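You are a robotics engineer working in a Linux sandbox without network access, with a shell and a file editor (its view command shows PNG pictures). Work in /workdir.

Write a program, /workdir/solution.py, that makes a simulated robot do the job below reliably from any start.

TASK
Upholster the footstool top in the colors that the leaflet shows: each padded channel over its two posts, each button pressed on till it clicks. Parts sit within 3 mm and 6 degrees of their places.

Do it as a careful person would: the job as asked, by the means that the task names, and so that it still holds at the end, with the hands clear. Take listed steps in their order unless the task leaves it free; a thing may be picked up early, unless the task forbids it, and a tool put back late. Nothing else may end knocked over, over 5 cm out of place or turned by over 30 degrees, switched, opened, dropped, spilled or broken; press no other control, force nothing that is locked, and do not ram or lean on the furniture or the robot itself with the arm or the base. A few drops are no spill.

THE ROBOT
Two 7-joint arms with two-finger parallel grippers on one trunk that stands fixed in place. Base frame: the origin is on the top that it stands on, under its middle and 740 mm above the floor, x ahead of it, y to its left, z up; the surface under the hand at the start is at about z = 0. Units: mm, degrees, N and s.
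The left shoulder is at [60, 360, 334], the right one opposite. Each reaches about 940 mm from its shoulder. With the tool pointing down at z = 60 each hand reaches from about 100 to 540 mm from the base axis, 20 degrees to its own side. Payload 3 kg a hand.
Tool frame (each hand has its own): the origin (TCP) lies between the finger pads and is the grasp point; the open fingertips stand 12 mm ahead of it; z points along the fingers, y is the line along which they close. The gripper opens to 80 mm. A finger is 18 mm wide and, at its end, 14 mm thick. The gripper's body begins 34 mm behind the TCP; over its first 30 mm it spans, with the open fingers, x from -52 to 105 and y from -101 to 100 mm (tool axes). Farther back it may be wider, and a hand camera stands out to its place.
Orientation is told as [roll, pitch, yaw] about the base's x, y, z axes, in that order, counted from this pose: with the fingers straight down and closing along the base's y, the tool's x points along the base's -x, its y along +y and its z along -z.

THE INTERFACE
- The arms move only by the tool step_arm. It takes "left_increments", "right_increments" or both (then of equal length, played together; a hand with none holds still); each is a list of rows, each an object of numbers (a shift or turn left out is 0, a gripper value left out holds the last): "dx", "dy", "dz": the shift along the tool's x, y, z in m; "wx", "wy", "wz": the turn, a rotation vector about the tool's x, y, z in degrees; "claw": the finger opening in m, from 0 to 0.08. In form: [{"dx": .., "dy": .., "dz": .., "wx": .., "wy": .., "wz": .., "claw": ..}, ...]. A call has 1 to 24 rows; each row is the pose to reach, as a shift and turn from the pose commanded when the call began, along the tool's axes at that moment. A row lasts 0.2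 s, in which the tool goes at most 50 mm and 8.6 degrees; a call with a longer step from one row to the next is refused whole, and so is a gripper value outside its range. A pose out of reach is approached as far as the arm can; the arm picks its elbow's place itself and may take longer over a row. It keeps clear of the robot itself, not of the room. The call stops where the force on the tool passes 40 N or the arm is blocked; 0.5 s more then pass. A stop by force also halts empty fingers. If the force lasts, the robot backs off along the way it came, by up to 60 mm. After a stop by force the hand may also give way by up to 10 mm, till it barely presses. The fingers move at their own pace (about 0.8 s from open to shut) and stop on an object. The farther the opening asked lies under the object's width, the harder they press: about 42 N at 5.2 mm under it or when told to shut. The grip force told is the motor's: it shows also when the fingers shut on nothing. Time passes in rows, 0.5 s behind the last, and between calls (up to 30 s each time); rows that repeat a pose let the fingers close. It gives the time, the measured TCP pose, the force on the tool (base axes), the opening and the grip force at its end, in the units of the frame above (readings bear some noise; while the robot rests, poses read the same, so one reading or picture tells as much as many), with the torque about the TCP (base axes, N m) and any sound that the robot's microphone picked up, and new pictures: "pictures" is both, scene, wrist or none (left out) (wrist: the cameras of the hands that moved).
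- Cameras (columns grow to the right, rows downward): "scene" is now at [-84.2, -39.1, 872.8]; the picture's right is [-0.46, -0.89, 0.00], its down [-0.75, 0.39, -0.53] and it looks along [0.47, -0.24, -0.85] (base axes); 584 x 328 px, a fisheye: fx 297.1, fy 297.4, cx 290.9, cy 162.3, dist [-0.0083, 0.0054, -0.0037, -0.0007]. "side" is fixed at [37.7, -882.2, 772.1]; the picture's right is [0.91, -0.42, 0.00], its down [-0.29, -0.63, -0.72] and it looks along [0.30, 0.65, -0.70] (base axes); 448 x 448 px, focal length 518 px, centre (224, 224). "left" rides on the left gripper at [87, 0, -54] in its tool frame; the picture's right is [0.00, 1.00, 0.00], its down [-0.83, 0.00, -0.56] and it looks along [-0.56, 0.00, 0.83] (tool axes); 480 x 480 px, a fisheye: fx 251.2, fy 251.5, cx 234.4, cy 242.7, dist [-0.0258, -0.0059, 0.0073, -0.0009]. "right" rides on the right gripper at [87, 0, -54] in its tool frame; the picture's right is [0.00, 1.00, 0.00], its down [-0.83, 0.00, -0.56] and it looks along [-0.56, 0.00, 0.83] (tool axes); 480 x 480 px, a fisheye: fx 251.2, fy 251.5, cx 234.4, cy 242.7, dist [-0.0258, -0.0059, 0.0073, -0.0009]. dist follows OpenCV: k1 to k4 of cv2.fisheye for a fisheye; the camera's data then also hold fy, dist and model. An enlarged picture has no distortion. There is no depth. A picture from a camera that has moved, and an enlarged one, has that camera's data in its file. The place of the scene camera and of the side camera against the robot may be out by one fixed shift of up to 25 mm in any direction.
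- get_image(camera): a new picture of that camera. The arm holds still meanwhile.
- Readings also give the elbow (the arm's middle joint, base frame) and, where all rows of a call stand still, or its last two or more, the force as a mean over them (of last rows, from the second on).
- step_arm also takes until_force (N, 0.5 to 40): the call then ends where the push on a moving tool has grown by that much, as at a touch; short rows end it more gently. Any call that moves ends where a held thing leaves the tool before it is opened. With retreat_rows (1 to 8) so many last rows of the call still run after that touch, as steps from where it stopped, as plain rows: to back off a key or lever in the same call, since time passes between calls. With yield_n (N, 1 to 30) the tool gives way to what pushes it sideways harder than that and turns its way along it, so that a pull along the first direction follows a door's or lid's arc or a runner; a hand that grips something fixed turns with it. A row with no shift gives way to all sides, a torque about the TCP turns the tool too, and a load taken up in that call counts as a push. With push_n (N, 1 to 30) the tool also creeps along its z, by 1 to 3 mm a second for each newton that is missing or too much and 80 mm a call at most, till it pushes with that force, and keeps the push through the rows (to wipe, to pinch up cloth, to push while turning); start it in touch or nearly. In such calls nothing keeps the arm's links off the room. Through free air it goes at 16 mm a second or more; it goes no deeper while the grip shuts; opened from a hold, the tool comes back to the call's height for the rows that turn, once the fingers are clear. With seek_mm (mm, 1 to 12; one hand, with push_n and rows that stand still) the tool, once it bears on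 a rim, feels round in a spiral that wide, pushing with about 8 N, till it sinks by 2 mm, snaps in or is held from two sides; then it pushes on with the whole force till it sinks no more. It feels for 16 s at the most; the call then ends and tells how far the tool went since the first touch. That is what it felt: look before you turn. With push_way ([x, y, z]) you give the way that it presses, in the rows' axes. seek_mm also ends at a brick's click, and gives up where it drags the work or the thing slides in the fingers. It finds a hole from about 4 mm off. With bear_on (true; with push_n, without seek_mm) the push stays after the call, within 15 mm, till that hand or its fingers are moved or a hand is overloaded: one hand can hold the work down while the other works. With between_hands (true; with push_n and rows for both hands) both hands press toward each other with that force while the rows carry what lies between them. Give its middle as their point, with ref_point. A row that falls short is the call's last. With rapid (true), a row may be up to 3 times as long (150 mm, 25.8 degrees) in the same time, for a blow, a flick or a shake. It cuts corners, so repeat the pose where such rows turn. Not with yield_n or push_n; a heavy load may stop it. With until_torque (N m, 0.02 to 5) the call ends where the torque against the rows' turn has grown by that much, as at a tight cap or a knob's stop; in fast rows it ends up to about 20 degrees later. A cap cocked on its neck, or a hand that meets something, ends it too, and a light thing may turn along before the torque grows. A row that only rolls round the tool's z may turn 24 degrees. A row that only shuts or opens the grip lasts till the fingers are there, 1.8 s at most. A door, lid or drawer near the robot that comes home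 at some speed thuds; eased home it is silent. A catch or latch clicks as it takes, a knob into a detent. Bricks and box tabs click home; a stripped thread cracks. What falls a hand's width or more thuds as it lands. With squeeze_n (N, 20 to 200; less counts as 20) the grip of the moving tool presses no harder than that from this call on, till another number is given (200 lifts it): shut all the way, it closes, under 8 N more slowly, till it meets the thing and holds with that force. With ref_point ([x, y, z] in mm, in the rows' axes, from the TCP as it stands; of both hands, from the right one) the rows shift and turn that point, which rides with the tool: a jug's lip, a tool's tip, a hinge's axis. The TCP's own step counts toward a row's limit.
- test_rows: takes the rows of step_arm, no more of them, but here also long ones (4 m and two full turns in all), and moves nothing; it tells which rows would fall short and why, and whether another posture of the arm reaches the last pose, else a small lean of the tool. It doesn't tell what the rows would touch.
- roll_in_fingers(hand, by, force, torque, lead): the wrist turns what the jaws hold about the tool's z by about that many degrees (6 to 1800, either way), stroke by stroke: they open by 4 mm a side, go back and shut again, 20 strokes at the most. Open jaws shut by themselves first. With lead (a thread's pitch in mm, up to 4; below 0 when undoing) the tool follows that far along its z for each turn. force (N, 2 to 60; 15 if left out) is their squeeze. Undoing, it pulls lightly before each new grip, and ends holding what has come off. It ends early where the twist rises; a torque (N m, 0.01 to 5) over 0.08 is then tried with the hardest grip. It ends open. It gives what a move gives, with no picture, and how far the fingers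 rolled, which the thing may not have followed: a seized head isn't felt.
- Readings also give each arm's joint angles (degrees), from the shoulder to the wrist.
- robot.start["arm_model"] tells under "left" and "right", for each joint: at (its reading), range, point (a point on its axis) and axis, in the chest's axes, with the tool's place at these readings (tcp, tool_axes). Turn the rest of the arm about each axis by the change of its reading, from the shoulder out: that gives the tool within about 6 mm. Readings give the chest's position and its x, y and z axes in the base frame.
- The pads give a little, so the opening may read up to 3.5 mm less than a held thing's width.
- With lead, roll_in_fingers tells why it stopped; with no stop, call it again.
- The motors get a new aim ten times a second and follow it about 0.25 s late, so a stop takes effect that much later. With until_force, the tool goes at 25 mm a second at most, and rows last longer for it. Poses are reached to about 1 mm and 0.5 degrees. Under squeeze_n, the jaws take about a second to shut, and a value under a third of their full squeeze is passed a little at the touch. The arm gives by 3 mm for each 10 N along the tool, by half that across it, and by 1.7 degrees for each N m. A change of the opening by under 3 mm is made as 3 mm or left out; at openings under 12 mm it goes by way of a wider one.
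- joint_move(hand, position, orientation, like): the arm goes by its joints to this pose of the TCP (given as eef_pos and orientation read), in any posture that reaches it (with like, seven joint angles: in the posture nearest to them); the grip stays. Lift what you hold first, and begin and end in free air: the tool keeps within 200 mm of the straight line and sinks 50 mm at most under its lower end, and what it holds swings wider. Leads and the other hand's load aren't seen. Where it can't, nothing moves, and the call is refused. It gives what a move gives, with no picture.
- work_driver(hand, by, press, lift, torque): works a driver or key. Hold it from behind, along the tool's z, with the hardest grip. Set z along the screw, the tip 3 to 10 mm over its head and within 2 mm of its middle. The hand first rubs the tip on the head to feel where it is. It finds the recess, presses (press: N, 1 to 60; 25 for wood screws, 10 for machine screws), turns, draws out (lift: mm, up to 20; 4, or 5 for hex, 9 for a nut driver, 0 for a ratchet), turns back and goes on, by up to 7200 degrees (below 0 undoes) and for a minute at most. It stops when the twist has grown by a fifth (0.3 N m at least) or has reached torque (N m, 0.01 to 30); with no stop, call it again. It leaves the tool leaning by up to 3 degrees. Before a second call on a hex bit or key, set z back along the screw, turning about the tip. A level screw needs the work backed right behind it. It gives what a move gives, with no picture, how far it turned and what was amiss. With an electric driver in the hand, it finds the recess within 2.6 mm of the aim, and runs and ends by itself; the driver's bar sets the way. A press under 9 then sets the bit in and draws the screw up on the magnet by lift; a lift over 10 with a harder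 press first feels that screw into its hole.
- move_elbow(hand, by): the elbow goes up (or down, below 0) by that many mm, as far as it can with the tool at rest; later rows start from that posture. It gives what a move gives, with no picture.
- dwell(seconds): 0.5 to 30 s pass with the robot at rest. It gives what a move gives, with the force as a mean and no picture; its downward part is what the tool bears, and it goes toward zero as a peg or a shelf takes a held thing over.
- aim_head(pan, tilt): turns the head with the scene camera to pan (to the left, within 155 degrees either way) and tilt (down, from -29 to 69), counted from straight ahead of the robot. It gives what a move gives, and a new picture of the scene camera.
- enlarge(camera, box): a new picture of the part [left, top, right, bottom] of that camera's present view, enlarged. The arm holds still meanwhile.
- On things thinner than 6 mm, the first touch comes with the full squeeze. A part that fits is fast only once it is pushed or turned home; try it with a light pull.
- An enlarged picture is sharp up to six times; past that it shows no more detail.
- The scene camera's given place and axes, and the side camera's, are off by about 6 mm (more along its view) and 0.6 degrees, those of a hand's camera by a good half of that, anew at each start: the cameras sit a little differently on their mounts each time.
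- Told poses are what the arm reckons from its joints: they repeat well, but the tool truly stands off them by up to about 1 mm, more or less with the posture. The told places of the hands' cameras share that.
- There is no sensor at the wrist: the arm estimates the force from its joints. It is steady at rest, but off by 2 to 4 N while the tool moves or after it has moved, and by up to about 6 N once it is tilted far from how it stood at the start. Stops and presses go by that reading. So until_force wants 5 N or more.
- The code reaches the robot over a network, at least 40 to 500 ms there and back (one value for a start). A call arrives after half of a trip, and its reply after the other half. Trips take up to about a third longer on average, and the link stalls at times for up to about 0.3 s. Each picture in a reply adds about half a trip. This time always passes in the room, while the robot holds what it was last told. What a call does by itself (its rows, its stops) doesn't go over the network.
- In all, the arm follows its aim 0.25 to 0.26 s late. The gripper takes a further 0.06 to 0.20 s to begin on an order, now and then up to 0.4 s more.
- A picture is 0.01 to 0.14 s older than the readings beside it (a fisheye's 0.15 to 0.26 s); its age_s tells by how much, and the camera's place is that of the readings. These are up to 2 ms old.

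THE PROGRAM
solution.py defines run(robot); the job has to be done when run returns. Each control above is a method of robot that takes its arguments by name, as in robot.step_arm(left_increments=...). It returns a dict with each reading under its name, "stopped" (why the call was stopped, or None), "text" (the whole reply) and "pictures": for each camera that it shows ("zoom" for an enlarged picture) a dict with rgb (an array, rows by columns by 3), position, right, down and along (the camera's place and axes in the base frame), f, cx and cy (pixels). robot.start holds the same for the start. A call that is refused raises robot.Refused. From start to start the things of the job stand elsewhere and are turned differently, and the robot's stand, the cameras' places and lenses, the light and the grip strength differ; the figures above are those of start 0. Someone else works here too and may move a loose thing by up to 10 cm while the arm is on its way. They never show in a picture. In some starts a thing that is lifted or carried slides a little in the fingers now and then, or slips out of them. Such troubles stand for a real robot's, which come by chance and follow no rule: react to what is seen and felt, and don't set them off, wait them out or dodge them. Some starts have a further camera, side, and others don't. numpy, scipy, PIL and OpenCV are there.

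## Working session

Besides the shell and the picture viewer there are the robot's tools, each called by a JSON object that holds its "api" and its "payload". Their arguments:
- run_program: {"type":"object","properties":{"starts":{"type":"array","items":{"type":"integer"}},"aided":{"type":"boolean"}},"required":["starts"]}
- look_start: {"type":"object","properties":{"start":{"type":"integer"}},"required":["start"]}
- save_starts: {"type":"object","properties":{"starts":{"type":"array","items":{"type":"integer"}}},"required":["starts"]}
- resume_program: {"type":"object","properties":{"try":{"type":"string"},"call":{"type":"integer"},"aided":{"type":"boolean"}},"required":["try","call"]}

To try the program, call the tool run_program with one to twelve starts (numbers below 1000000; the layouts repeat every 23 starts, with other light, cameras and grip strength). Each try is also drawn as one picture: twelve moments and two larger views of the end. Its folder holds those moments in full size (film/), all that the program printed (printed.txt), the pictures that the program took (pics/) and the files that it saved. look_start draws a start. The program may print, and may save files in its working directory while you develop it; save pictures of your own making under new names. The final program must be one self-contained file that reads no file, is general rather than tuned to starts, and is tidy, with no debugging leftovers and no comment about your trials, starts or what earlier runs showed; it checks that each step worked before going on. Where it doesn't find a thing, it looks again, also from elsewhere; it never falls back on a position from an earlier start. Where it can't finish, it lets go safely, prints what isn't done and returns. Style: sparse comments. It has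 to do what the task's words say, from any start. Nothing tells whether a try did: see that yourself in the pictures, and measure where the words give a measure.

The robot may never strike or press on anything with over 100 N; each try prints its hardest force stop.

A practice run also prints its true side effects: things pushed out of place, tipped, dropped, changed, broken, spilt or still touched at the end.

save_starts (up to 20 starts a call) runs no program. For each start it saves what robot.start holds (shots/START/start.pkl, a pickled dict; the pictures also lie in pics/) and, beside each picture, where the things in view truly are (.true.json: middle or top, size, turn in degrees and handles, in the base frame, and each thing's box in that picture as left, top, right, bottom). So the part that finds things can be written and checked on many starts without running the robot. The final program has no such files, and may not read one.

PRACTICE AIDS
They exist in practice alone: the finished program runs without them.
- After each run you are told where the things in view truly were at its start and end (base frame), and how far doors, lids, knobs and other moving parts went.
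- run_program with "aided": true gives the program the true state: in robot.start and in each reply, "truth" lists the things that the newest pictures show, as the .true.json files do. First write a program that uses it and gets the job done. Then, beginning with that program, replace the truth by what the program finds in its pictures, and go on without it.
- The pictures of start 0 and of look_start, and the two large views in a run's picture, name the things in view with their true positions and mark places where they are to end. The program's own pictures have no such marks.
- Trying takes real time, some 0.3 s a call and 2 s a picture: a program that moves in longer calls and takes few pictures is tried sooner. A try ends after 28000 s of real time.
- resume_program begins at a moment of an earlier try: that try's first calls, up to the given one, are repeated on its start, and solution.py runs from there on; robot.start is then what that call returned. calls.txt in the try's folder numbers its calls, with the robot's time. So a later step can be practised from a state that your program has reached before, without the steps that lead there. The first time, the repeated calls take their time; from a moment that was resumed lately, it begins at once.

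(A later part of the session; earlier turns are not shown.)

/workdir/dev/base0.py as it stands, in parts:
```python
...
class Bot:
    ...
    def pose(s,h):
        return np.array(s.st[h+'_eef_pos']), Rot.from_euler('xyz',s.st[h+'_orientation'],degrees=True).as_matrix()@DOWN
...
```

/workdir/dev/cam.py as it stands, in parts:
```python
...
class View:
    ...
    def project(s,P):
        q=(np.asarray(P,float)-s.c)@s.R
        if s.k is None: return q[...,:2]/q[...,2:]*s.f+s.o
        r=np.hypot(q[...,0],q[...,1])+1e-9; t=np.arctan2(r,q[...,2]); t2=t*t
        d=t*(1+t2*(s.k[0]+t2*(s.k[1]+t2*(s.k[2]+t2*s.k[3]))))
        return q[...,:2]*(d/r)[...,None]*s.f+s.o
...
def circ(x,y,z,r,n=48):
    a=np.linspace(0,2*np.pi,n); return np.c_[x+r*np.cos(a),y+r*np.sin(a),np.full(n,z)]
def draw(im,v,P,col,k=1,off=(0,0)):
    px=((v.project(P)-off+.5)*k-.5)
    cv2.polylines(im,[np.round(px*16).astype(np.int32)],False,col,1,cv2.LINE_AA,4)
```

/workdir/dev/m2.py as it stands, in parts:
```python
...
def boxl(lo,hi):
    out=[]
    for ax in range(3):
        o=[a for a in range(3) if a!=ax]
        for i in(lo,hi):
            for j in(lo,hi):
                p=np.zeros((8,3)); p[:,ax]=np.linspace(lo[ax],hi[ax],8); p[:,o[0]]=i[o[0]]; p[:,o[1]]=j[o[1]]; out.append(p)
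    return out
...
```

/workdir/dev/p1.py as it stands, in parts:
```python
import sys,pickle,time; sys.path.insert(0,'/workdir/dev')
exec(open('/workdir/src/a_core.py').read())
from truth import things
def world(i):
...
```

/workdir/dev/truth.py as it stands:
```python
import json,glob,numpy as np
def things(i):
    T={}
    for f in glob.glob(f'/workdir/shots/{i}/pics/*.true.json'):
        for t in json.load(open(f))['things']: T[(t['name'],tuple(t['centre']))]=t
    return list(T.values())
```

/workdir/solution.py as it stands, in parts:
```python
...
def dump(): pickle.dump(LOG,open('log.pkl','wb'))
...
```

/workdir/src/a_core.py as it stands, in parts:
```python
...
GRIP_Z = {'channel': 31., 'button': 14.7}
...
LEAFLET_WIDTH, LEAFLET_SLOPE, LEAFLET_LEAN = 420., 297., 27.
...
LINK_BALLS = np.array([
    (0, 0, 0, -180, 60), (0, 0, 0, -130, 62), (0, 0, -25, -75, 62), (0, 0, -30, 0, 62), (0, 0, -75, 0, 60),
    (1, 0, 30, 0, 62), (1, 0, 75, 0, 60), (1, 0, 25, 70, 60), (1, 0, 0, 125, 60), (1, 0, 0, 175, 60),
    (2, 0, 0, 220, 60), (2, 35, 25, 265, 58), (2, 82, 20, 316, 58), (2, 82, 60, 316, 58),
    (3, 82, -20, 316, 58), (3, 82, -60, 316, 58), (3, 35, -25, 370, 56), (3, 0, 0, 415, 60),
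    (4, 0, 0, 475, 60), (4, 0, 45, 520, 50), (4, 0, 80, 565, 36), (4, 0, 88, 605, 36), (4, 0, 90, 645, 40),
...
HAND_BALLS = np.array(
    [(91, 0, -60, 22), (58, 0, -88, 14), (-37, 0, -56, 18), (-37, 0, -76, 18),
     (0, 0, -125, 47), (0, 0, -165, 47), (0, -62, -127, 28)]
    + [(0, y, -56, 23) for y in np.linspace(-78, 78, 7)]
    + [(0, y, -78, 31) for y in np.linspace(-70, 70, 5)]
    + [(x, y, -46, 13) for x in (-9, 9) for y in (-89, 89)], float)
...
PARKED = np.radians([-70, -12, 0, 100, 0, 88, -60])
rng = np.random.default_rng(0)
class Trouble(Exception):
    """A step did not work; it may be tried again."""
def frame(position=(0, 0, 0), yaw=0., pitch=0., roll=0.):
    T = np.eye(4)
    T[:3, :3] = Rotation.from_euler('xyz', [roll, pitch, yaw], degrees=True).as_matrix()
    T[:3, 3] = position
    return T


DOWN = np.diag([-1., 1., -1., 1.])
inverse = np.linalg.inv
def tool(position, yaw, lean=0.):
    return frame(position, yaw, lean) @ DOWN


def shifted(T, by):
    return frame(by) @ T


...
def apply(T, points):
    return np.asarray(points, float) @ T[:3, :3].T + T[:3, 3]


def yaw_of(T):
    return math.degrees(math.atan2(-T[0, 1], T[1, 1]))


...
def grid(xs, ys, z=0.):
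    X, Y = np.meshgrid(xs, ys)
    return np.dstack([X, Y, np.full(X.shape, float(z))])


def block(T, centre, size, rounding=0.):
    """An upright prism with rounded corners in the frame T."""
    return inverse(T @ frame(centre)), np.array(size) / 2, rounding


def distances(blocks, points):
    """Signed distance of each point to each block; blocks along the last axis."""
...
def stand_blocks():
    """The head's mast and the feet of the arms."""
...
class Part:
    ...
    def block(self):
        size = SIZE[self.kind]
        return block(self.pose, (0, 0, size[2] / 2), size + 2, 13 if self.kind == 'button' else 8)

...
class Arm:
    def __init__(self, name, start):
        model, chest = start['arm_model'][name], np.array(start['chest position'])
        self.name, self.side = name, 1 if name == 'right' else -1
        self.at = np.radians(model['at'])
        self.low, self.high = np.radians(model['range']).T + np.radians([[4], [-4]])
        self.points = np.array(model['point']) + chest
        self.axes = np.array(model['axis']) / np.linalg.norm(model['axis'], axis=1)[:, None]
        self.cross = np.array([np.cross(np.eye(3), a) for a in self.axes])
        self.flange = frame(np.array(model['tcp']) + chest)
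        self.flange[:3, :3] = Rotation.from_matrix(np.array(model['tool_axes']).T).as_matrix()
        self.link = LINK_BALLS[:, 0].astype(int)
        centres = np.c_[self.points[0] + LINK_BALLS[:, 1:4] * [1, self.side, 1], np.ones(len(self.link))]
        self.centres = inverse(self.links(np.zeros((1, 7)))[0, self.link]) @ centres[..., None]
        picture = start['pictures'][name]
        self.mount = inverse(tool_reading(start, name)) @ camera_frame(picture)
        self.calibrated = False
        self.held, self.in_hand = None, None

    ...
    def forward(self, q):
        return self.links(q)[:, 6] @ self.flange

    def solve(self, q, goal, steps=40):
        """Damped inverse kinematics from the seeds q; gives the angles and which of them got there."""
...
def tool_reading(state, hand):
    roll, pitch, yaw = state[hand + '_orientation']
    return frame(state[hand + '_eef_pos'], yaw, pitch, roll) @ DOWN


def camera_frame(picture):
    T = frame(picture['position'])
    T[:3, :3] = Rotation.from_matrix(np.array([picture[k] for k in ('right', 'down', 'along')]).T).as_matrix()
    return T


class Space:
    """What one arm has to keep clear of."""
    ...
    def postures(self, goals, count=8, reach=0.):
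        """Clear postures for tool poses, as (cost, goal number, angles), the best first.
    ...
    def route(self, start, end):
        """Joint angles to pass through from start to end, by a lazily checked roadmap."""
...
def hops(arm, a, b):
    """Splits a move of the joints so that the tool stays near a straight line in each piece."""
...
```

```bash
cd /workdir; cat > dev/p2.py <<'E'
exec(open('/workdir/dev/p1.py').read().split("if __name__")[0])
cases=[(2,679,-76),(3,118,-124),(3,94,-50),(6,4,84),(6,226,340),(6,640,-14),(7,-59,54),(8,99,-74),(9,530,156),(9,606,-433),(11,370,261),(13,314,336),(14,334,277),(16,97,-28),(17,-8,81),(18,313,227),(19,325,62),(21,325,291),(22,68,52)]
for i,x,y in cases:
    leaf,board,parts,blocks=world(i); p=[p for p in parts if abs(p.pose[0,3]-x)+abs(p.pose[1,3]-y)<3][0]
    bl=blocks+[o.block() for o in parts if o is not p]
    yaws=np.arange(0,360,5) if p.kind=='button' else yaw_of(p.pose)+np.array([90,-90]); res=[]
    for lean in range(-25,51,5):
      for s in ((0,) if p.kind=='button' else (0,-25,25,-50,50)):
        for yw in yaws:
          for side in(1,-1):
            T=tool(apply(p.pose,[0,s,GRIP_Z[p.kind]]),yw,lean); c=apply(T,HAND_BALLS[:,:3]*[1,side,1]); d=np.c_[distances(bl,c),c[:,2]]-HAND_BALLS[:,3:]
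            k=np.unravel_index(d.argmin(),d.shape); res.append((round(float(d.min()),1),lean,int(yw),s,side,int(k[0]),int(k[1])))
    res.sort(reverse=True); print(i,p.kind,x,y,'leaf',np.round(apply(inverse(leaf),p.pose[:3,3])[:2]),res[:2],[r for r in res if r[1]==0][0])
E
python3 dev/p2.py; python3 -c "
import cv2,numpy as np,pickle,sys
sys.path.insert(0,'dev')
from cam import *
from m2 import boxl
L=pickle.load(open('runs/005_start20/log.pkl','rb'))
o=[]
for l in L[8:]:
    if l['cam']!='left' or l['box']: continue
    v=View(l['pic']); c=v.project([0,0,70]); x,y=np.clip(c-80,0,320).astype(int)
    im=cv2.resize(v.rgb[y:y+160,x:x+160,::-1],None,fx=3,fy=3,interpolation=cv2.INTER_CUBIC); im=(255*(im/255.)**.6).astype(np.uint8)
    for p in boxl((-125,-33,75),(65,33,110))+[circ(0,0,0,50),circ(0,0,55,50)]: draw(im,v,p,(0,0,255),3,(x,y))
    o.append(im); print(v.c)
cv2.imwrite('v/a.png',np.hstack(o))
"
```

```text
2 button 679 -76 leaf [252.  95.] [(8.6, -25, 145, 0, 1, 0, 29), (8.6, -25, 145, 0, -1, 0, 29)] (-16.1, 0, 115, 0, 1, 18, 12)
3 channel 118 -124 leaf [-127. -307.] [(31.5, 30, 219, 50, 1, 21, 0), (29.5, 25, 219, 50, 1, 21, 0)] (13.7, 0, 219, 50, 1, 22, 17)
3 button 94 -50 leaf [-197. -274.] [(6.6, -25, 190, 0, 1, 22, 18), (6.6, -25, 190, 0, -1, 21, 18)] (-6.8, 0, 180, 0, 1, 4, 1)
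6 button 4 84 leaf [-264. -258.] [(6.3, -25, 295, 0, 1, 2, 0), (6.3, -25, 295, 0, -1, 2, 0)] (-15.8, 0, 295, 0, 1, 2, 0)
6 button 226 340 leaf [-282.   80.] [(20.2, -10, 310, 0, -1, 18, 9), (18.8, -10, 310, 0, 1, 6, 9)] (12.9, 0, 300, 0, 1, 2, 12)
6 button 640 -14 leaf [261. 113.] [(5.7, -25, 115, 0, 1, 19, 14), (5.7, -25, 115, 0, -1, 20, 14)] (-8.3, 0, 120, 0, 1, 2, 13)
7 button -59 54 leaf [-324. -346.] [(-8.9, -25, 295, 0, 1, 2, 1), (-8.9, -25, 295, 0, -1, 2, 1)] (-26.3, 0, 100, 0, 1, 1, 1)
8 channel 99 -74 leaf [-219. -245.] [(8.0, 20, 38, -50, 1, 19, 17), (8.0, 20, 38, -50, -1, 20, 17)] (-4.5, 0, 218, -50, 1, 19, 1)
9 channel 530 156 leaf [-320.   55.] [(21.2, 35, -175, -50, 1, 22, 12), (21.2, 35, -175, -50, -1, 21, 12)] (5.9, 0, 5, 50, 1, 21, 13)
9 button 606 -433 leaf [269. 131.] [(5.5, 40, 235, 0, 1, 0, 13), (5.5, 40, 235, 0, -1, 0, 13)] (-12.5, 0, 115, 0, 1, 21, 14)
11 button 370 261 leaf [-257.  115.] [(4.4, 50, 165, 0, 1, 2, 29), (4.4, 50, 165, 0, -1, 2, 29)] (-12.5, 0, 330, 0, 1, 2, 13)
13 button 314 336 leaf [-259.  125.] [(2.9, 50, 165, 0, 1, 22, 12), (2.9, 50, 165, 0, -1, 21, 12)] (-15.2, 0, 290, 0, 1, 22, 14)
14 button 334 277 leaf [-260.  156.] [(-4.1, 50, 175, 0, 1, 22, 12), (-4.1, 50, 175, 0, -1, 21, 12)] (-27.4, 0, 270, 0, 1, 0, 14)
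16 button 97 -28 leaf [-335. -260.] [(6.8, -25, 115, 0, 1, 2, 1), (6.8, -25, 115, 0, -1, 2, 1)] (-14.9, 0, 130, 0, 1, 17, 1)
17 button -8 81 leaf [-366. -262.] [(6.1, 45, 130, 0, 1, 22, 1), (6.1, 45, 130, 0, -1, 21, 1)] (-17.0, 0, 245, 0, 1, 2, 0)
18 button 313 227 leaf [-257.   77.] [(8.6, -25, 330, 0, 1, 0, 29), (8.6, -25, 330, 0, -1, 0, 29)] (-9.9, 0, 345, 0, 1, 2, 12)
19 button 325 62 leaf [-99. -42.] [(3.6, 10, 65, 0, 1, 2, 12), (3.6, 10, 65, 0, -1, 2, 12)] (-5.3, 0, 80, 0, 1, 0, 17)
21 button 325 291 leaf [-271.  115.] [(10.7, -15, 335, 0, 1, 20, 14), (10.7, -15, 335, 0, -1, 19, 14)] (1.1, 0, 330, 0, 1, 2, 13)
22 button 68 52 leaf [-295. -230.] [(-1.7, 30, 355, 0, 1, 0, 1), (-1.7, 30, 355, 0, -1, 0, 1)] (-19.0, 0, 200, 0, 1, 17, 1)
[244.4 249.1 299.1]
[240.2 241.5 395.8]
[329.5  78.2 303.8]
[187.6 254.2 345.4]
```

View /workdir/v/a.png

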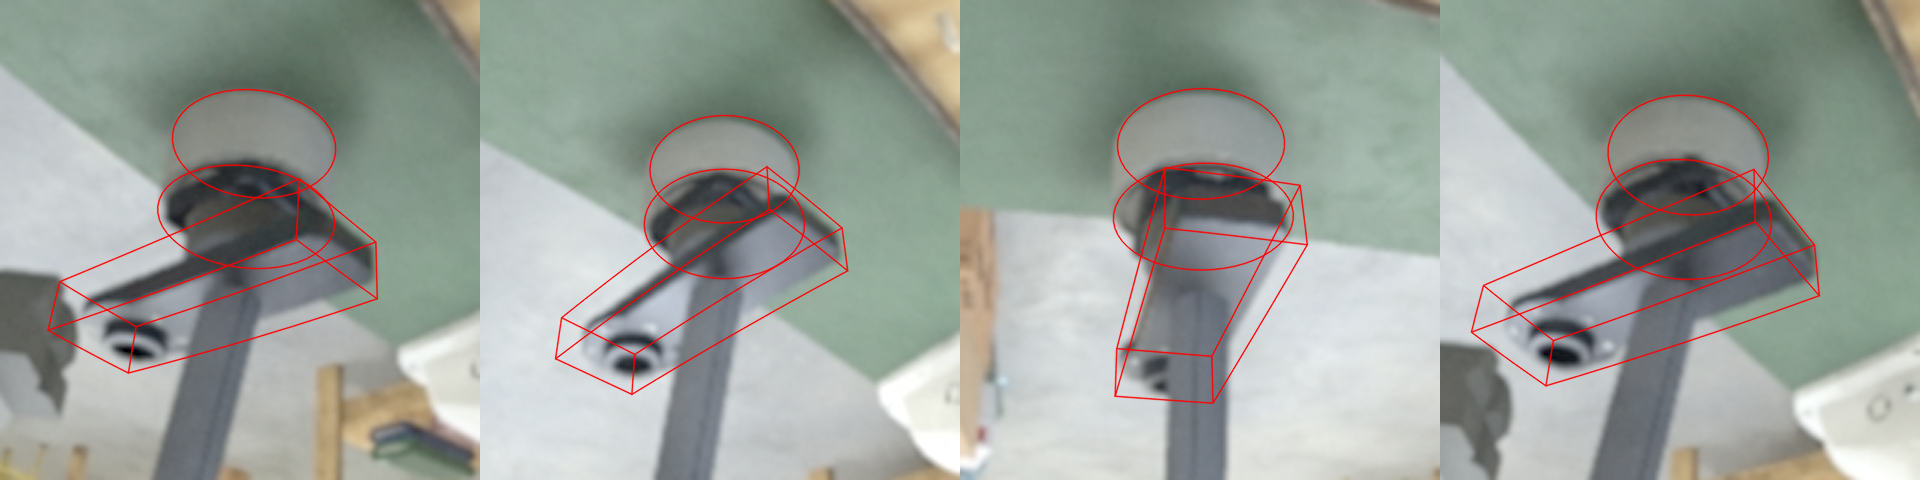

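```bash
cd /workdir; cat > dev/c1.py <<'E'
import sys,json; sys.path.insert(0,'/workdir/dev')
from cam import *
rows=[]
def chroma(rgb):
    L=np.log(rgb.astype(np.float32)+10); return np.stack([L[...,0]-L[...,1],L[...,2]-L[...,1],L[...,1]],-1)
for i in range(32):
    st=pickle.load(open(f'/workdir/shots/{i}/start.pkl','rb'))
    for h in('left','right'):
        v=View(st['pictures'][h]); C=chroma(cv2.GaussianBlur(v.rgb,(0,0),.7))
        g=C[(C[...,0]<-.12)&(C[...,0]>-.7)&(C[...,1]<.08)&(C[...,1]-C[...,0]>0)&(C[...,2]>3.5)]
        m=np.median(g,0)
        T=json.load(open(f'/workdir/shots/{i}/pics/000_{h}.true.json'))['things']
        def s(P):
            px=v.project(P).astype(np.float32).reshape(1,-1,2)
            if np.linalg.norm(px-240,axis=-1).max()>232 or px[...,1].max()>340: return None
            return cv2.remap(C,px[...,0],px[...,1],cv2.INTER_LINEAR)[0]
        for t in T:
            if 'box' not in t: continue
            R=Rot.from_euler('z',t['yaw'],degrees=True).as_matrix(); c=np.array([*t['centre'][:2],0])
            if 'chan' in t['name']: P=np.array([(x,y,30) for x in(-10,0,10) for y in(-65,-15,0,15,65)])@R.T+c;k='c'
            elif 'butt' in t['name']: P=circ(*c[:2],10,3,8);k='b'
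            elif 'board' in t['name']: P=np.array([(x,y,14) for x in(-56,0,56) for y in(-70,0,70)])@R.T+c;k='w'
            else: continue
            a=s(P)
            if a is not None: rows.append((k,i,*(np.median(a,0)-m),*m))
            if k=='b':
                a=s(circ(*c[:2],0,30,12))
                if a is not None: rows.append(('m',i,*(np.median(a,0)-m),*m))
            if k=='w':
                for kk,P in(('t',[(x,-95,21) for x in(-10,0,10)]),('r',[(sx*121,y,21) for y in(-50,0,50) for sx in(-1,1)])):
                    a=s(np.array(P)@R.T+c)
                    if a is not None: rows.append((kk,i,*(np.median(a,0)-m),*m))
im=np.full((700,1800,3),255,np.uint8); col=dict(c=(255,0,0),b=(0,0,255),w=(0,160,200),m=(0,160,0),t=(255,0,255),r=(0,0,0))
for ox in(0,900):
    for a in np.arange(-1.2,1.7,.2): cv2.line(im,(ox+int(380+a*300),0),(ox+int(380+a*300),700),(150,150,150) if abs(a)<.01 else (230,230,230))
    for a in np.arange(-1,1.1,.2): cv2.line(im,(ox,int(350-a*330)),(ox+900,int(350-a*330)),(150,150,150) if abs(a)<.01 else (230,230,230))
for k,i,a,b,l,*m in rows:
    cv2.circle(im,(int(380+a*300),int(350-b*330)),2,col[k],-1); cv2.circle(im,(900+int(380+a*300),int(350-l*330)),2,col[k],-1)
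cv2.imwrite('/workdir/v/a.png',im); M=np.array([r[5:] for r in rows]); print(M.min(0),M.mean(0),M.max(0))
E
python3 dev/c1.py
```

```text
[-0.47290635 -0.22764492  4.304065  ] [-0.23883362 -0.14827153  4.7899647 ] [-0.13720131 -0.08552217  5.17615   ]
```

View /workdir/v/a.png

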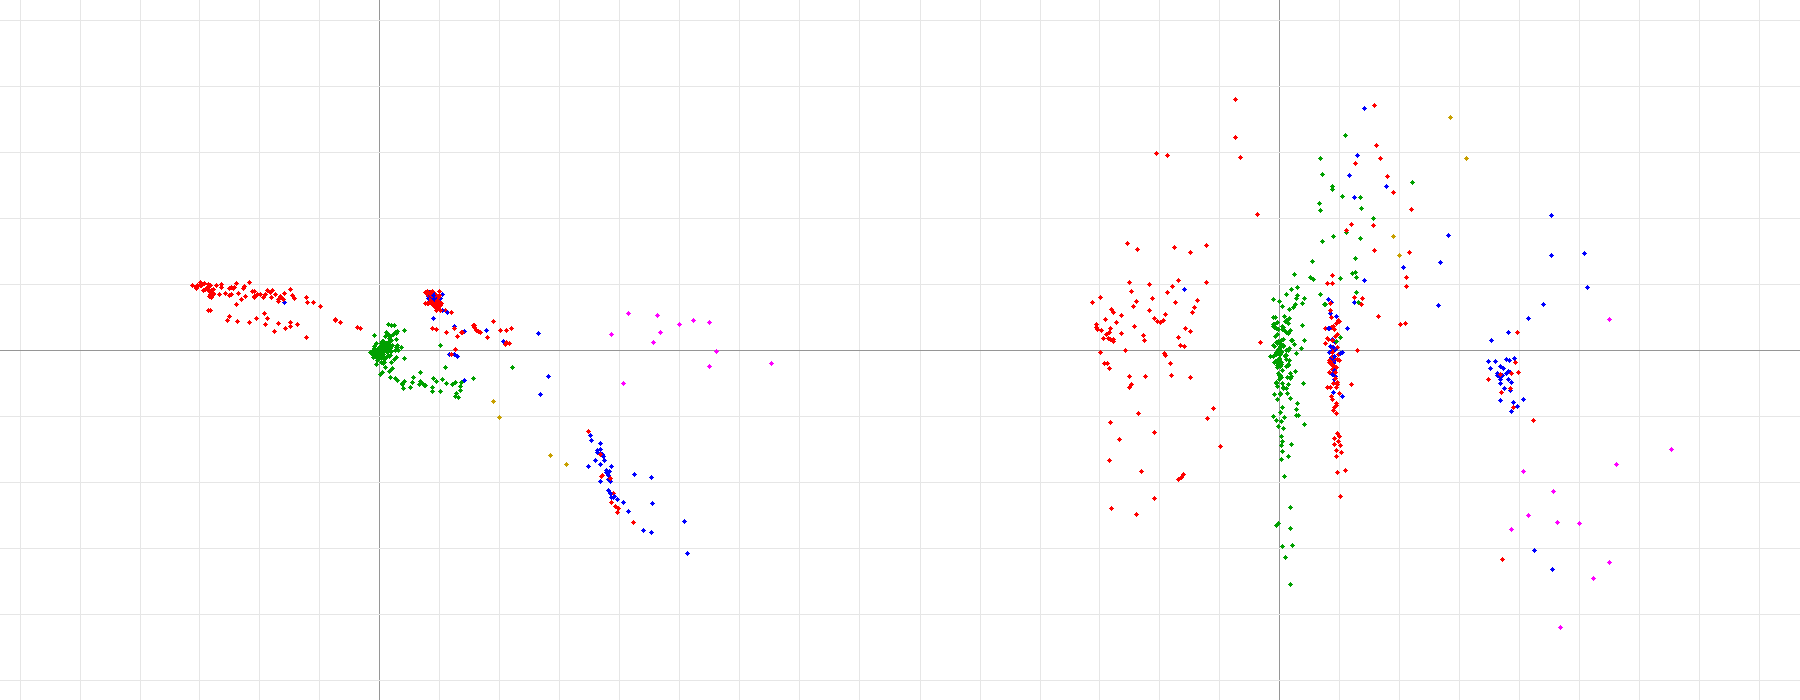

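```bash
cd /workdir && cat > src/b_view.py <<'E'


def hidden(eye, points, blocks, balls):
    """Which points the blocks or balls hide from the eye."""
    ray, centres = points - eye, balls[0] - eye
    square, dot = (ray * ray).sum(1)[:, None], ray @ centres.T
    share = np.clip(dot / square, 0, 1)
    covered = ((centres * centres).sum(1) - 2 * share * dot + share * share * square < balls[1] ** 2).any(1)
    for T, half, rounding in blocks:
        half = half - np.array([.2, .2, 0]) * rounding
        sides = (np.array([-half, half]) - apply(T, eye))[:, None] / (ray @ T[:3, :3].T + 1e-9)
        enter, leave = sides.min(0).max(1), sides.max(0).min(1)
        covered |= (enter < leave) & (enter < 1) & (leave > 0)
    return covered


class View:
    """A picture with its camera, and the robot as it stood."""

    def __init__(self, picture, correction, balls):
        self.rgb, self.balls = picture['rgb'], balls
        self.told = camera_frame(picture)
        self.pose = self.told @ correction
        self.focal = np.array([picture['f'], picture.get('fy', picture['f'])])
        self.centre = np.array([picture['cx'], picture['cy']])
        self.dist = picture['dist'] if picture.get('model') == 'fisheye' else None

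    @property
    def eye(self):
        return self.pose[:3, 3]

    def bend(self, angle):
        return np.polyval([*self.dist[::-1], 1], angle * angle)

    def project(self, points):
        p = (points - self.eye) @ self.pose[:3, :3]
        if self.dist is None:
            return p[..., :2] / np.maximum(p[..., 2:], 1) * self.focal + self.centre
        radius = np.hypot(p[..., :1], p[..., 1:2]) + 1e-9
        angle = np.arctan2(radius, p[..., 2:])
        return p[..., :2] / radius * angle * self.bend(np.minimum(angle, 1.5)) * self.focal + self.centre

    def rays(self, pixels):
        p = (np.asarray(pixels, float) - self.centre) / self.focal
        angle = radius = np.linalg.norm(p, axis=-1, keepdims=True) + 1e-9
        if self.dist is not None:
            for _ in range(6):
                angle = radius / self.bend(angle)
            p = p / radius * np.tan(angle)
        return np.concatenate([p, np.ones_like(radius)], -1) @ self.pose[:3, :3].T

    def at_height(self, pixels, z):
        rays = self.rays(pixels)
        return self.eye + rays * (z - self.eye[2]) / rays[..., 2:]

    def sample(self, image, points):
        pixels = self.project(points).astype(np.float32)
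        flat = pixels if pixels.ndim == 3 else pixels.reshape(1, -1, 2)
        values = cv2.remap(image, flat, None, cv2.INTER_LINEAR, borderMode=cv2.BORDER_REPLICATE)
        return values.reshape(pixels.shape[:-1] + image.shape[2:])

    def in_picture(self, points):
        size = np.array(self.rgb.shape[1::-1])
        pixels = self.project(points)
        inside = (np.abs(pixels - size / 2) < size / 2 - 4).all(-1)
        return inside if self.dist is None else inside & (np.linalg.norm(pixels - self.centre, axis=-1) < 238)

    def sees(self, points, blocks=()):
        flat = points.reshape(-1, 3)
        seen = self.in_picture(flat)
        seen[seen] = ~hidden(self.eye, flat[seen], blocks, self.balls)
        return seen.reshape(points.shape[:-1])
E
cat > src/d_rig.py <<'E'


class Rig:
    """The robot's controls, with its latest readings."""

    def __init__(self, robot):
        self.robot, self.state = robot, dict(robot.start)
        self.arms = [Arm(name, robot.start) for name in ('left', 'right')]
        self.clicks = 0

    def call(self, control, **arguments):
        reply = getattr(self.robot, control)(**arguments)
        self.state.update(reply)
        self.clicks += any(sound in str(reply.get('heard')) for sound in ('snap', 'click'))
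        return reply

    def other(self, arm):
        return self.arms[arm is self.arms[0]]

    def pose(self, arm):
        return tool_reading(self.state, arm.name)

    def angles(self, arm):
        return np.radians(self.state[arm.name + '_joint angles'])

    def width(self, arm):
        return self.state[arm.name + '_gripper_width']

    def force(self, arm):
        return np.array(self.state[arm.name + '_contact_force'])

    def balls(self, arm):
        centres, radii = arm.balls(self.angles(arm)[None], self.width(arm))
        return centres[0], radii

    def rows(self, arm, goals, step, hold=0):
        """Rows for straight legs through the goals."""
        to_tool, last, rows = inverse(self.pose(arm)), np.zeros(6), []
        for goal in goals:
            T = to_tool @ goal
            new = np.r_[T[:3, 3] / 1000, Rotation.from_matrix(T[:3, :3]).as_rotvec(degrees=True)]
            count = max(np.linalg.norm((new - last)[:3]) * 1000 / step, np.linalg.norm((new - last)[3:]) / 7)
            rows += list(np.linspace(last, new, int(count) + 2)[1:])
            last = new
        return [dict(zip(('dx', 'dy', 'dz', 'wx', 'wy', 'wz'), map(float, row))) for row in rows + [last] * hold]

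    def move(self, arm, *goals, step=25., hold=1, opening=None, **options):
        rows = self.rows(arm, goals, step, hold)
        while len(rows) > 24:
            if self.call('step_arm', **{arm.name + '_increments': rows[:16]}, **options)['stopped']:
                return self.state
            goals = goals[-1:]
            rows = self.rows(arm, goals, step, hold)
        if opening is not None:
            rows = [dict(row, claw=opening / 1000) for row in rows]
        return self.call('step_arm', **{arm.name + '_increments': rows}, **options)

    def jaws(self, arm, opening, **options):
        return self.call('step_arm', **{arm.name + '_increments': [{'claw': opening / 1000}]}, **options)

    def reaches(self, arm, *goals):
        reply = self.robot.test_rows(**{arm.name + '_increments': self.rows(arm, goals, 25.)})
        return 'fall short' not in reply['text']

    def hop(self, arm, q):
        goal = arm.forward(q[None])[0]
        angles = Rotation.from_matrix((goal @ DOWN)[:3, :3]).as_euler('xyz', degrees=True)
        try:
            reply = self.call('joint_move', hand=arm.name, position=goal[:3, 3].tolist(),
                              orientation=angles.tolist(), like=np.degrees(q).tolist())
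        except self.robot.Refused as refusal:
            raise Trouble(f'the {arm.name} arm has no way there ({refusal})')
        if reply['stopped'] and np.linalg.norm(self.pose(arm)[:3, 3] - goal[:3, 3]) > 10:
            raise Trouble(f'the {arm.name} arm was stopped: {reply["stopped"]}')

    def view(self, arm, box=None):
        if box is None:
            picture = self.call('get_image', camera=arm.name)['pictures'][arm.name]
        else:
            picture = self.call('enlarge', camera=arm.name, box=box)['pictures']['zoom']
        own, other = self.balls(arm), self.balls(self.other(arm))
        behind = len(LINK_BALLS) + np.arange(2)
        balls = [np.concatenate([np.delete(a, behind, 0), b]) for a, b in zip(own, other)]
        view = View(picture, arm.correction, balls)
        view.tool = self.pose(arm)
        return view
E
python3 - <<'E'
import re
s=open('/workdir/src/a_core.py').read()
s=s.replace("        self.calibrated = False\n","        self.correction, self.calibrated = frame(), False\n")
open('/workdir/src/a_core.py','w').write(s)
E
cat > dev/collect.py <<'E'

import pickle,time
def run(robot):
    rig=Rig(robot); L=[]
    T={t['name']:t for t in robot.start['truth']}; Lf=T['leaflet']
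    leaf=frame([*Lf['centre'][:2],0],Lf['yaw'])@frame((0,-96,0))
    solid=[block(leaf@frame(roll=90-LEAFLET_LEAN),(0,148,-5),(420,297,10)),block(leaf,(0,270,100),(4000,20,200))]
    safe=stand_blocks()+[block(leaf,(0,100,130),(480,240,280)),block(leaf,(0,400,100),(4000,420,230)),block(leaf,(0,480,200),(900,400,420)),block(frame(),(400,0,0),(600,1400,160))]
    def shot(a,tag,box=None):
        v=rig.view(a,box); L.append(dict(arm=a.name,tag=tag,v=dict(v.__dict__),truth=rig.state.get('truth'))); return v
    def space(a): return Space(a,safe,rig.balls(rig.other(a)),80)
    def travel(a,q):
        r=space(a).route(rig.angles(a),q)
        if r is None: print('no route'); return
        for n in r:
            for h in hops(a,rig.angles(a),n):
                t=rig.state['time']; rig.hop(a,h); print(a.name,'hop',round(rig.state['time']-t,1),np.round(np.degrees(rig.angles(a)-h)).astype(int).tolist(),rig.state['stopped'])
    for a in rig.arms:
        p=rig.pose(a); rig.move(a,shifted(p,(0,0,410-p[2,3])),step=40,hold=2)
    spots=grid(np.arange(-100,800,30),np.arange(-640,520,30),8).reshape(-1,3)
    spots=spots[(apply(inverse(leaf),spots)[:,1]<240)&(distances(stand_blocks(),spots).min(-1)>10)]
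    need=np.ones(len(spots))
    def quality(eye): 
        d=np.linalg.norm(spots-eye,axis=1); return np.clip((eye[2]/d**2)*600,0,1)
    for a in rig.arms:
        v=shot(a,'first'); need*=1-.85*v.sees(spots,solid+stand_blocks())*quality(v.eye)
    for a,n in((rig.arms[0],3),(rig.arms[1],3)):
        travel(rig.other(a),PARKED)
        for k in range(n):
            goals=[tool((*(a.points[0,:2]+r*np.array([math.cos(b),math.sin(b)])),360),y,l) for r,b,y,l in zip(rng.uniform(280,620,120),a.side*rng.uniform(-.7,1.7,120),rng.uniform(0,360,120),rng.uniform(0,25,120))]
            best=[]
            for cost,i,q in space(a).postures(goals,1):
                v.pose=goals[i]@a.mount; c,r=a.balls(q[None],80); o=rig.balls(rig.other(a)); keep=np.ones(len(r),bool); keep[len(LINK_BALLS):len(LINK_BALLS)+2]=False
                v.balls=(np.r_[c[0][keep],o[0]],np.r_[r[keep],o[1]]); g=v.sees(spots,solid+stand_blocks())*quality(v.eye)
                best.append(((g*need).sum()/(1+.3*cost),i,q,g))
            s,i,q,g=max(best,key=lambda b:b[0]); need*=1-.85*g; print('view',np.round(goals[i][:3,3]),round(yaw_of(goals[i])),round(s),round(need.sum()),(need>.6).sum())
            travel(a,q); rig.call('dwell',seconds=.5); shot(a,'survey')
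    a=rig.arms[1]; panel=apply(leaf@frame(roll=90-LEAFLET_LEAN),(140,65,0))
    for tag,goals in(('panel',[tool(apply(leaf,(x,-y,240)),Lf['yaw']+90,-15) for x in(100,140) for y in(100,140)]),('side',[tool(apply(leaf,(x,y,260)),Lf['yaw']+180-20,-20) for x in(380,420) for y in(60,20)])):
        r=space(a).postures(goals,6)
        if not r: print('no',tag); continue
        travel(a,r[0][2]); rig.call('dwell',seconds=.5); v=shot(a,tag)
        c=v.project(panel if tag=='panel' else apply(leaf,(210,130,90))); k=70 if tag=='panel' else 130; c=np.clip(c,k,480-k)
        shot(a,tag+'zoom',[int(c[0]-k),int(c[1]-k),int(c[0]+k),int(c[1]+k)])
    pickle.dump(L,open('log.pkl','wb'))
E
cat src/a_core.py src/b_view.py src/d_rig.py dev/collect.py > solution.py
```

```text
(no output)
```

{"api": "run_program", "payload": {"starts": [14], "aided": true}}

```text
start 14: the program ran to its end; ended at 64 s after 36 calls; force stops 0; side effects: none; picture: runs/011_start14/film.png
truly, at the start (base frame, mm): footstool board middle [309.0, -102.0, 25.0], turned -42.0 degrees; padded channel middle [175.0, 16.0, 16.0], turned -45.0 degrees; padded channel middle [135.0, 81.0, 16.0], turned -44.0 degrees; padded channel middle [274.0, -383.0, 16.0], turned -91.0 degrees; padded channel middle [650.0, -239.0, 16.0], turned -132.0 degrees; covered button middle [54.0, 144.0, 7.0], turned -96.0 degrees; covered button middle [334.0, 277.0, 7.0], turned -158.0 degrees; covered button middle [203.0, 187.0, 7.0], turned -4.0 degrees; covered button middle [6.0, 213.0, 7.0], turned -78.0 degrees; covered button middle [557.0, -353.0, 7.0], turned -65.0 degrees; covered button middle [419.0, -425.0, 7.0], turned 76.0 degrees; covered button middle [445.0, -355.0, 7.0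], turned -169.0 degrees; covered button middle [589.0, -443.0, 7.0], turned -173.0 degrees; leaflet middle [475.0, 51.0, 133.0], turned -45.0 degrees; wiring chart middle [644.0, 220.0, 195.0], turned 135.0 degrees
truly, at the end (base frame, mm): footstool board middle [309.0, -102.0, 25.0], turned -42.0 degrees; padded channel middle [175.0, 16.0, 16.0], turned -45.0 degrees; padded channel middle [135.0, 81.0, 16.0], turned -44.0 degrees; padded channel middle [274.0, -383.0, 16.0], turned -91.0 degrees; padded channel middle [650.0, -239.0, 16.0], turned -132.0 degrees; covered button middle [54.0, 144.0, 7.0], turned -96.0 degrees; covered button middle [334.0, 277.0, 7.0], turned -158.0 degrees; covered button middle [203.0, 187.0, 7.0], turned -4.0 degrees; covered button middle [6.0, 213.0, 7.0], turned -78.0 degrees; covered button middle [557.0, -353.0, 7.0], turned -65.0 degrees; covered button middle [419.0, -425.0, 7.0], turned 76.0 degrees; covered button middle [445.0, -355.0, 7.0], turned -169.0 degrees; covered button middle [589.0, -443.0, 7.0], turned -173.0 degrees
right hop 4.6 [0, 0, 0, 0, 0, 0, 0] None
view [158.  74. 360.] -36 287 290 207
left hop 3.1 [-2, 0, 2, 0, 1, 0, -1] None
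view [468. 173. 360.] -144 134 169 101
left hop 5.2 [0, 0, 0, 0, 0, 0, 0] None
view [ 289. -179.  360.] -180 74 103 35
left hop 3.3 [-9, 0, 9, 0, -1, 0, 1] None
left hop 2.1 [6, 0, -6, 0, 0, 0, 0] None
left hop 3.5 [3, 0, -2, 0, 0, 0, 1] None
left hop 3.8 [0, 0, 0, 0, 0, 0, 0] None
view [ 347. -494.  360.] 89 41 67 21
right hop 3.7 [-1, 0, 0, 0, 0, 0, 0] None
view [ 342. -456.  360.] 61 15 54 21
right hop 3.0 [0, 0, 0, 0, 0, 0, 0] None
view [433.  98. 360.] 174 13 43 21
right hop 4.0 [-10, 0, 10, 0, -1, 0, 1] None
right hop 4.0 [-1, 0, 1, 0, 0, 0, 0] None
right hop 1.6 [-1, 0, 1, 0, 1, 0, -1] None
right hop 3.4 [3, 0, -3, 0, 0, 0, 0] None
right hop 2.3 [1, 0, -1, 0, 1, 0, -1] None
```

```bash
cd /workdir; cat > dev/ld.py <<'E'
import sys,pickle,glob,time; sys.path.insert(0,'/workdir/dev')
for f in sorted(glob.glob('/workdir/src/[a-y]_*.py')): exec(compile(open(f).read(),f,'exec'))
from truth import things
def mkview(d):
    v=View.__new__(View); v.__dict__.update(d); return v
def load(run):
    L=pickle.load(open(glob.glob(f'/workdir/runs/{run}*/log.pkl')[0],'rb'))
    for l in L: l['v']=mkview(l['v'])
    return L
def line(im,v,P,col=(0,0,255),k=1,n=12):
    P=np.asarray(P,float); P=np.vstack([np.linspace(a,b,n) for a,b in zip(P,P[1:])])
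    cv2.polylines(im,[np.round(((v.project(P)+.5)*k-.5)*16).astype(np.int32)],False,col,1,cv2.LINE_AA,4)
def sheet(ims,n,f='/workdir/v/a.png'):
    h,w=ims[0].shape[:2]; ims=[cv2.resize(i,(w,h)) if i.shape[:2]!=(h,w) else i for i in ims]; ims=[i if i.ndim==3 else np.dstack([i]*3) for i in ims]; ims+=[np.zeros_like(ims[0])]*(-len(ims)%n)
    cv2.imwrite(f,np.vstack([np.hstack(ims[i:i+n]) for i in range(0,len(ims),n)]))
def bgr(v): return v.rgb[...,::-1].copy()
E
python3 -c "
exec(open('dev/ld.py').read())
L=load('011'); sheet([bgr(l['v']) for l in L],4); print([l['tag'] for l in L])"
```

```text
['first', 'first', 'survey', 'survey', 'survey', 'survey', 'survey', 'survey', 'panel', 'panelzoom', 'side', 'sidezoom']
```

View /workdir/v/a.png

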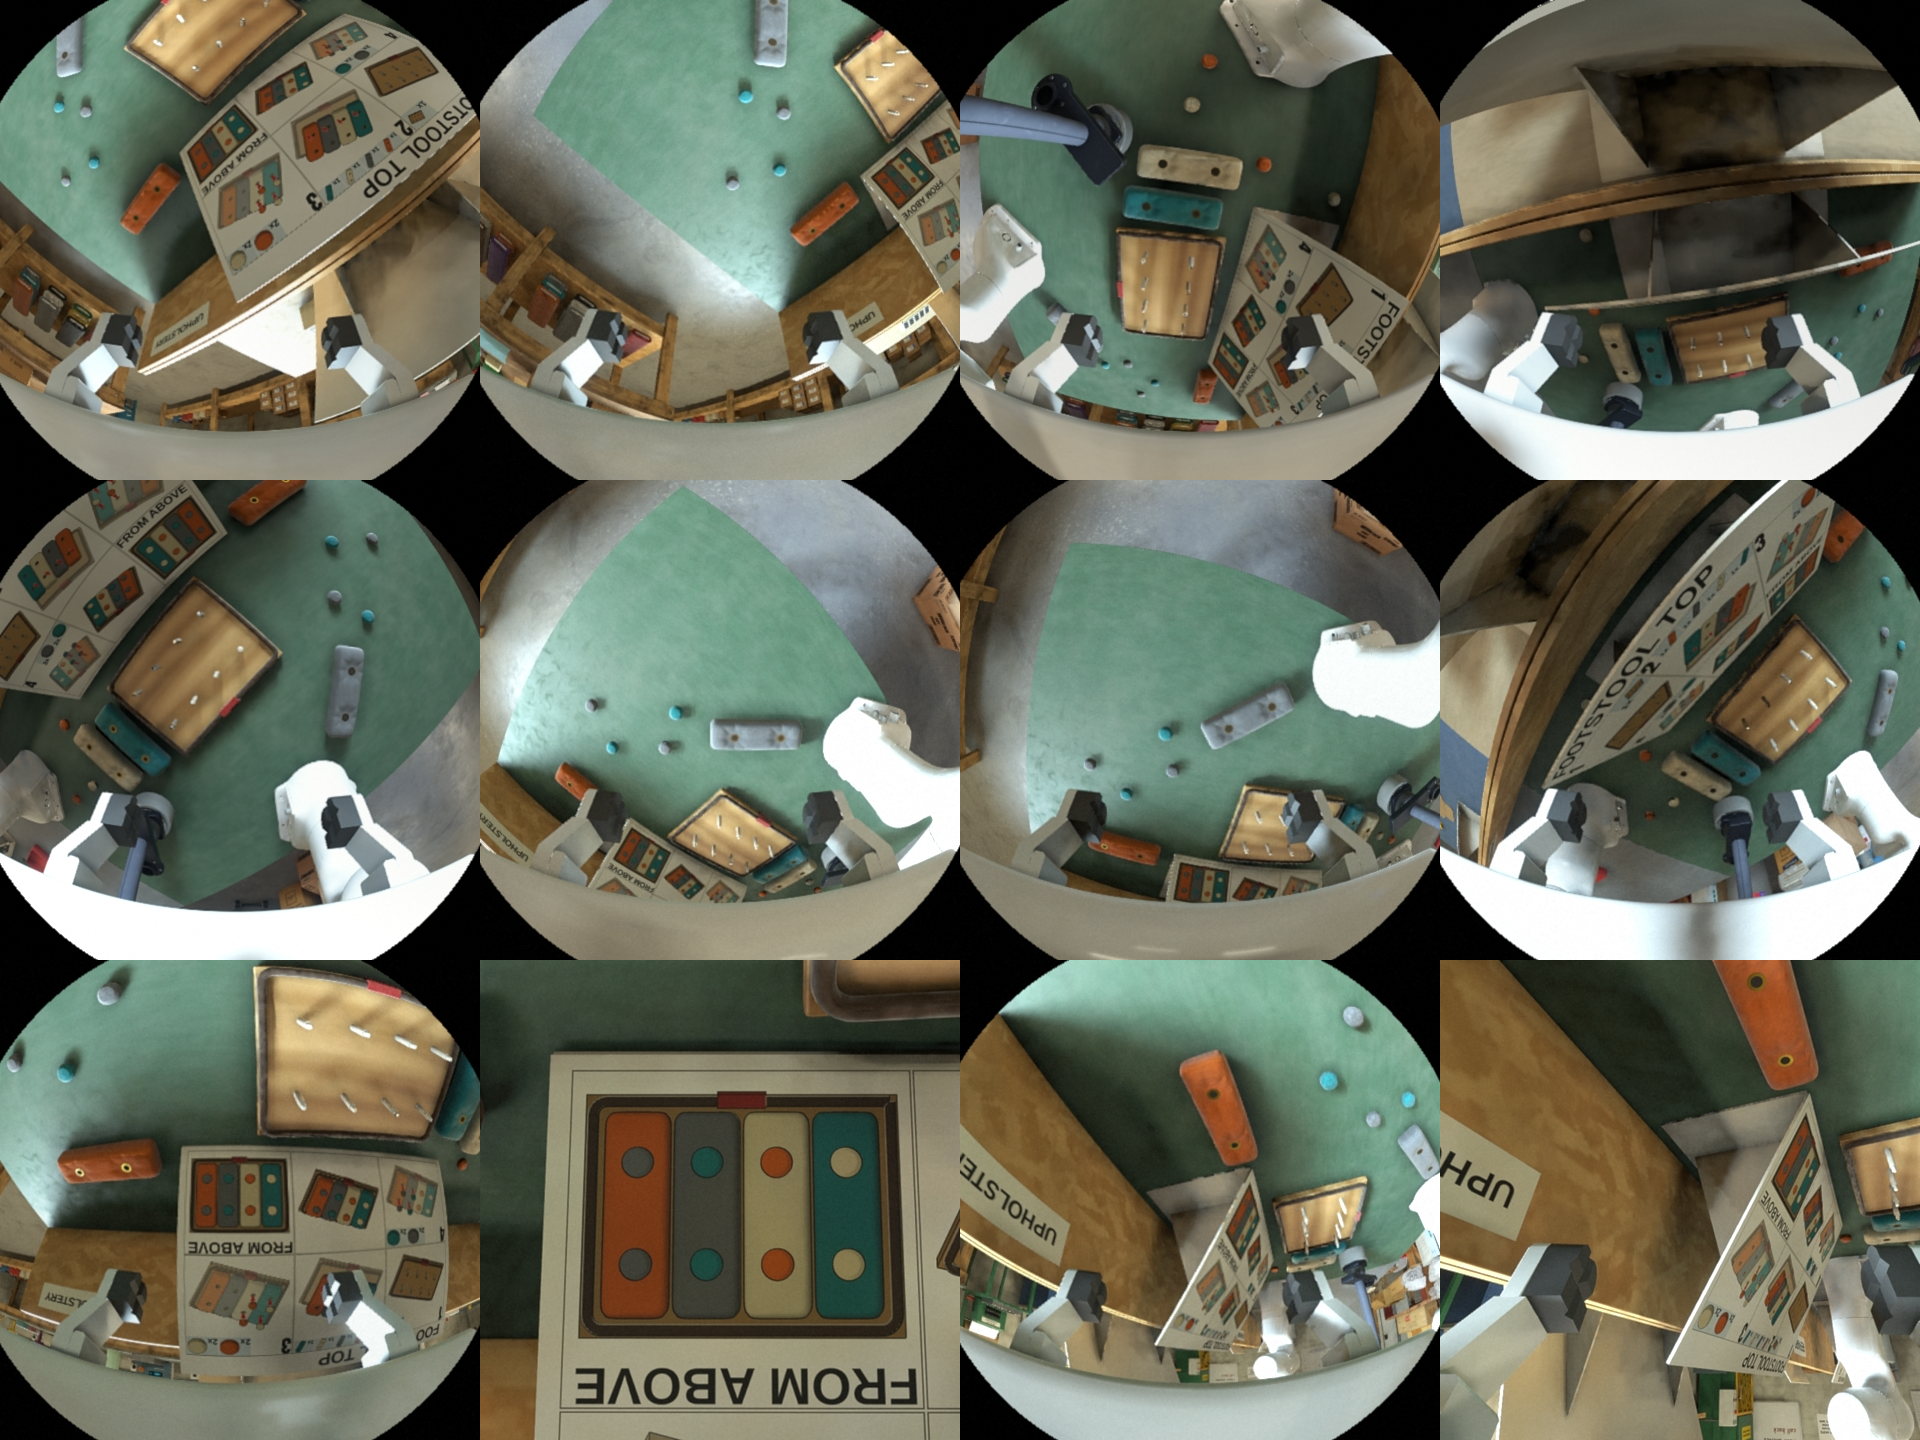

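```bash
cd /workdir; cat > dev/g1.py <<'E'
exec(open('/workdir/dev/ld.py').read())
L=load('011'); V=[l['v'] for l in L]
leaf=frame([475,51,0],-45)@frame((0,-96,0)); inv=inverse(leaf)
def tri(obs):
    A=np.zeros((3,3));b=np.zeros(3)
    for k,p in obs:
        r=V[k].rays(np.array(p)%480); r/=np.linalg.norm(r); M=np.eye(3)-np.outer(r,r); A+=M; b+=M@V[k].eye
    return np.round(apply(inv,np.linalg.solve(A,b)),1)
def z0(k,p,z=0): return np.round(apply(inv,V[k].at_height(np.array(p)%480,z)),1)
print('top right',tri([(0,(238,302)),(10,(1157,1345)),(11,(1666,1364))]))
print('bottom right',tri([(0,(178,150)),(9,(552,1052)),(11,(1810,1096))]))
print('top left',tri([(3,(1547,308)),(7,(1546,785))]))
print('bottom left',tri([(2,(1251,208)),(4,(104,697))]))
print('foot back',z0(11,(1661,1126)),'rib',z0(11,(1696,1159)))
print('wall foot',z0(0,(155,303)),z0(1,(779,308)),z0(10,(1003,1016)),z0(11,(1660,1140)),z0(2,(1362,100)),z0(2,(1338,240)),z0(8,(50,1228)))
print('mat corner',z0(1,(533,118)),z0(5,(685,486)))
print('wall top end',tri([(0,(138,374)),(1,(790,380))]))
out=[]
for k in (0,3,7,10,11,8):
    v=V[k]; im=cv2.resize(bgr(v),None,fx=4/3,fy=4/3,interpolation=cv2.INTER_CUBIC); im=(255*(im/255.)**.7).astype(np.uint8)
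    face=leaf@frame(roll=63)
    line(im,v,apply(face,[(-210,0,0),(210,0,0),(210,297,0),(-210,297,0),(-210,0,0)]),k=4/3)
    line(im,v,apply(leaf,[(-210,0,2),(210,0,2),(210,193,2),(-210,193,2),(-210,0,2)]),k=4/3)
    for x in(-126,126): line(im,v,apply(leaf,[(x,193,0),(x,110,215)]),(255,0,0),k=4/3)
    for z in (0,200): line(im,v,apply(leaf,[(-600,212,z),(600,212,z)]),(0,255,255),k=4/3,n=50)
    out.append(im)
sheet(out,3)
E
python3 dev/g1.py
```

```text
top right [210.5 149.6 265.8]
bottom right [205.8  -6.6   7.8]
top left [-216.2  148.1  257.3]
bottom left [-198.2   -7.   -47.5]
foot back [206.9 192.8   0. ] rib [117.3 182.5   0. ]
wall foot [590.3 200.9   0. ] [581.2 196.    0. ] [590.4 207.2   0. ] [179.4 209.7   0. ] [-479.4  180.6    0. ] [-180.2  205.9    0. ] [587.5 208.2   0. ]
mat corner [ 599.6 -602.7   -0. ] [ 596.9 -612.5    0. ]
wall top end [600.7 210.1 223.3]
```

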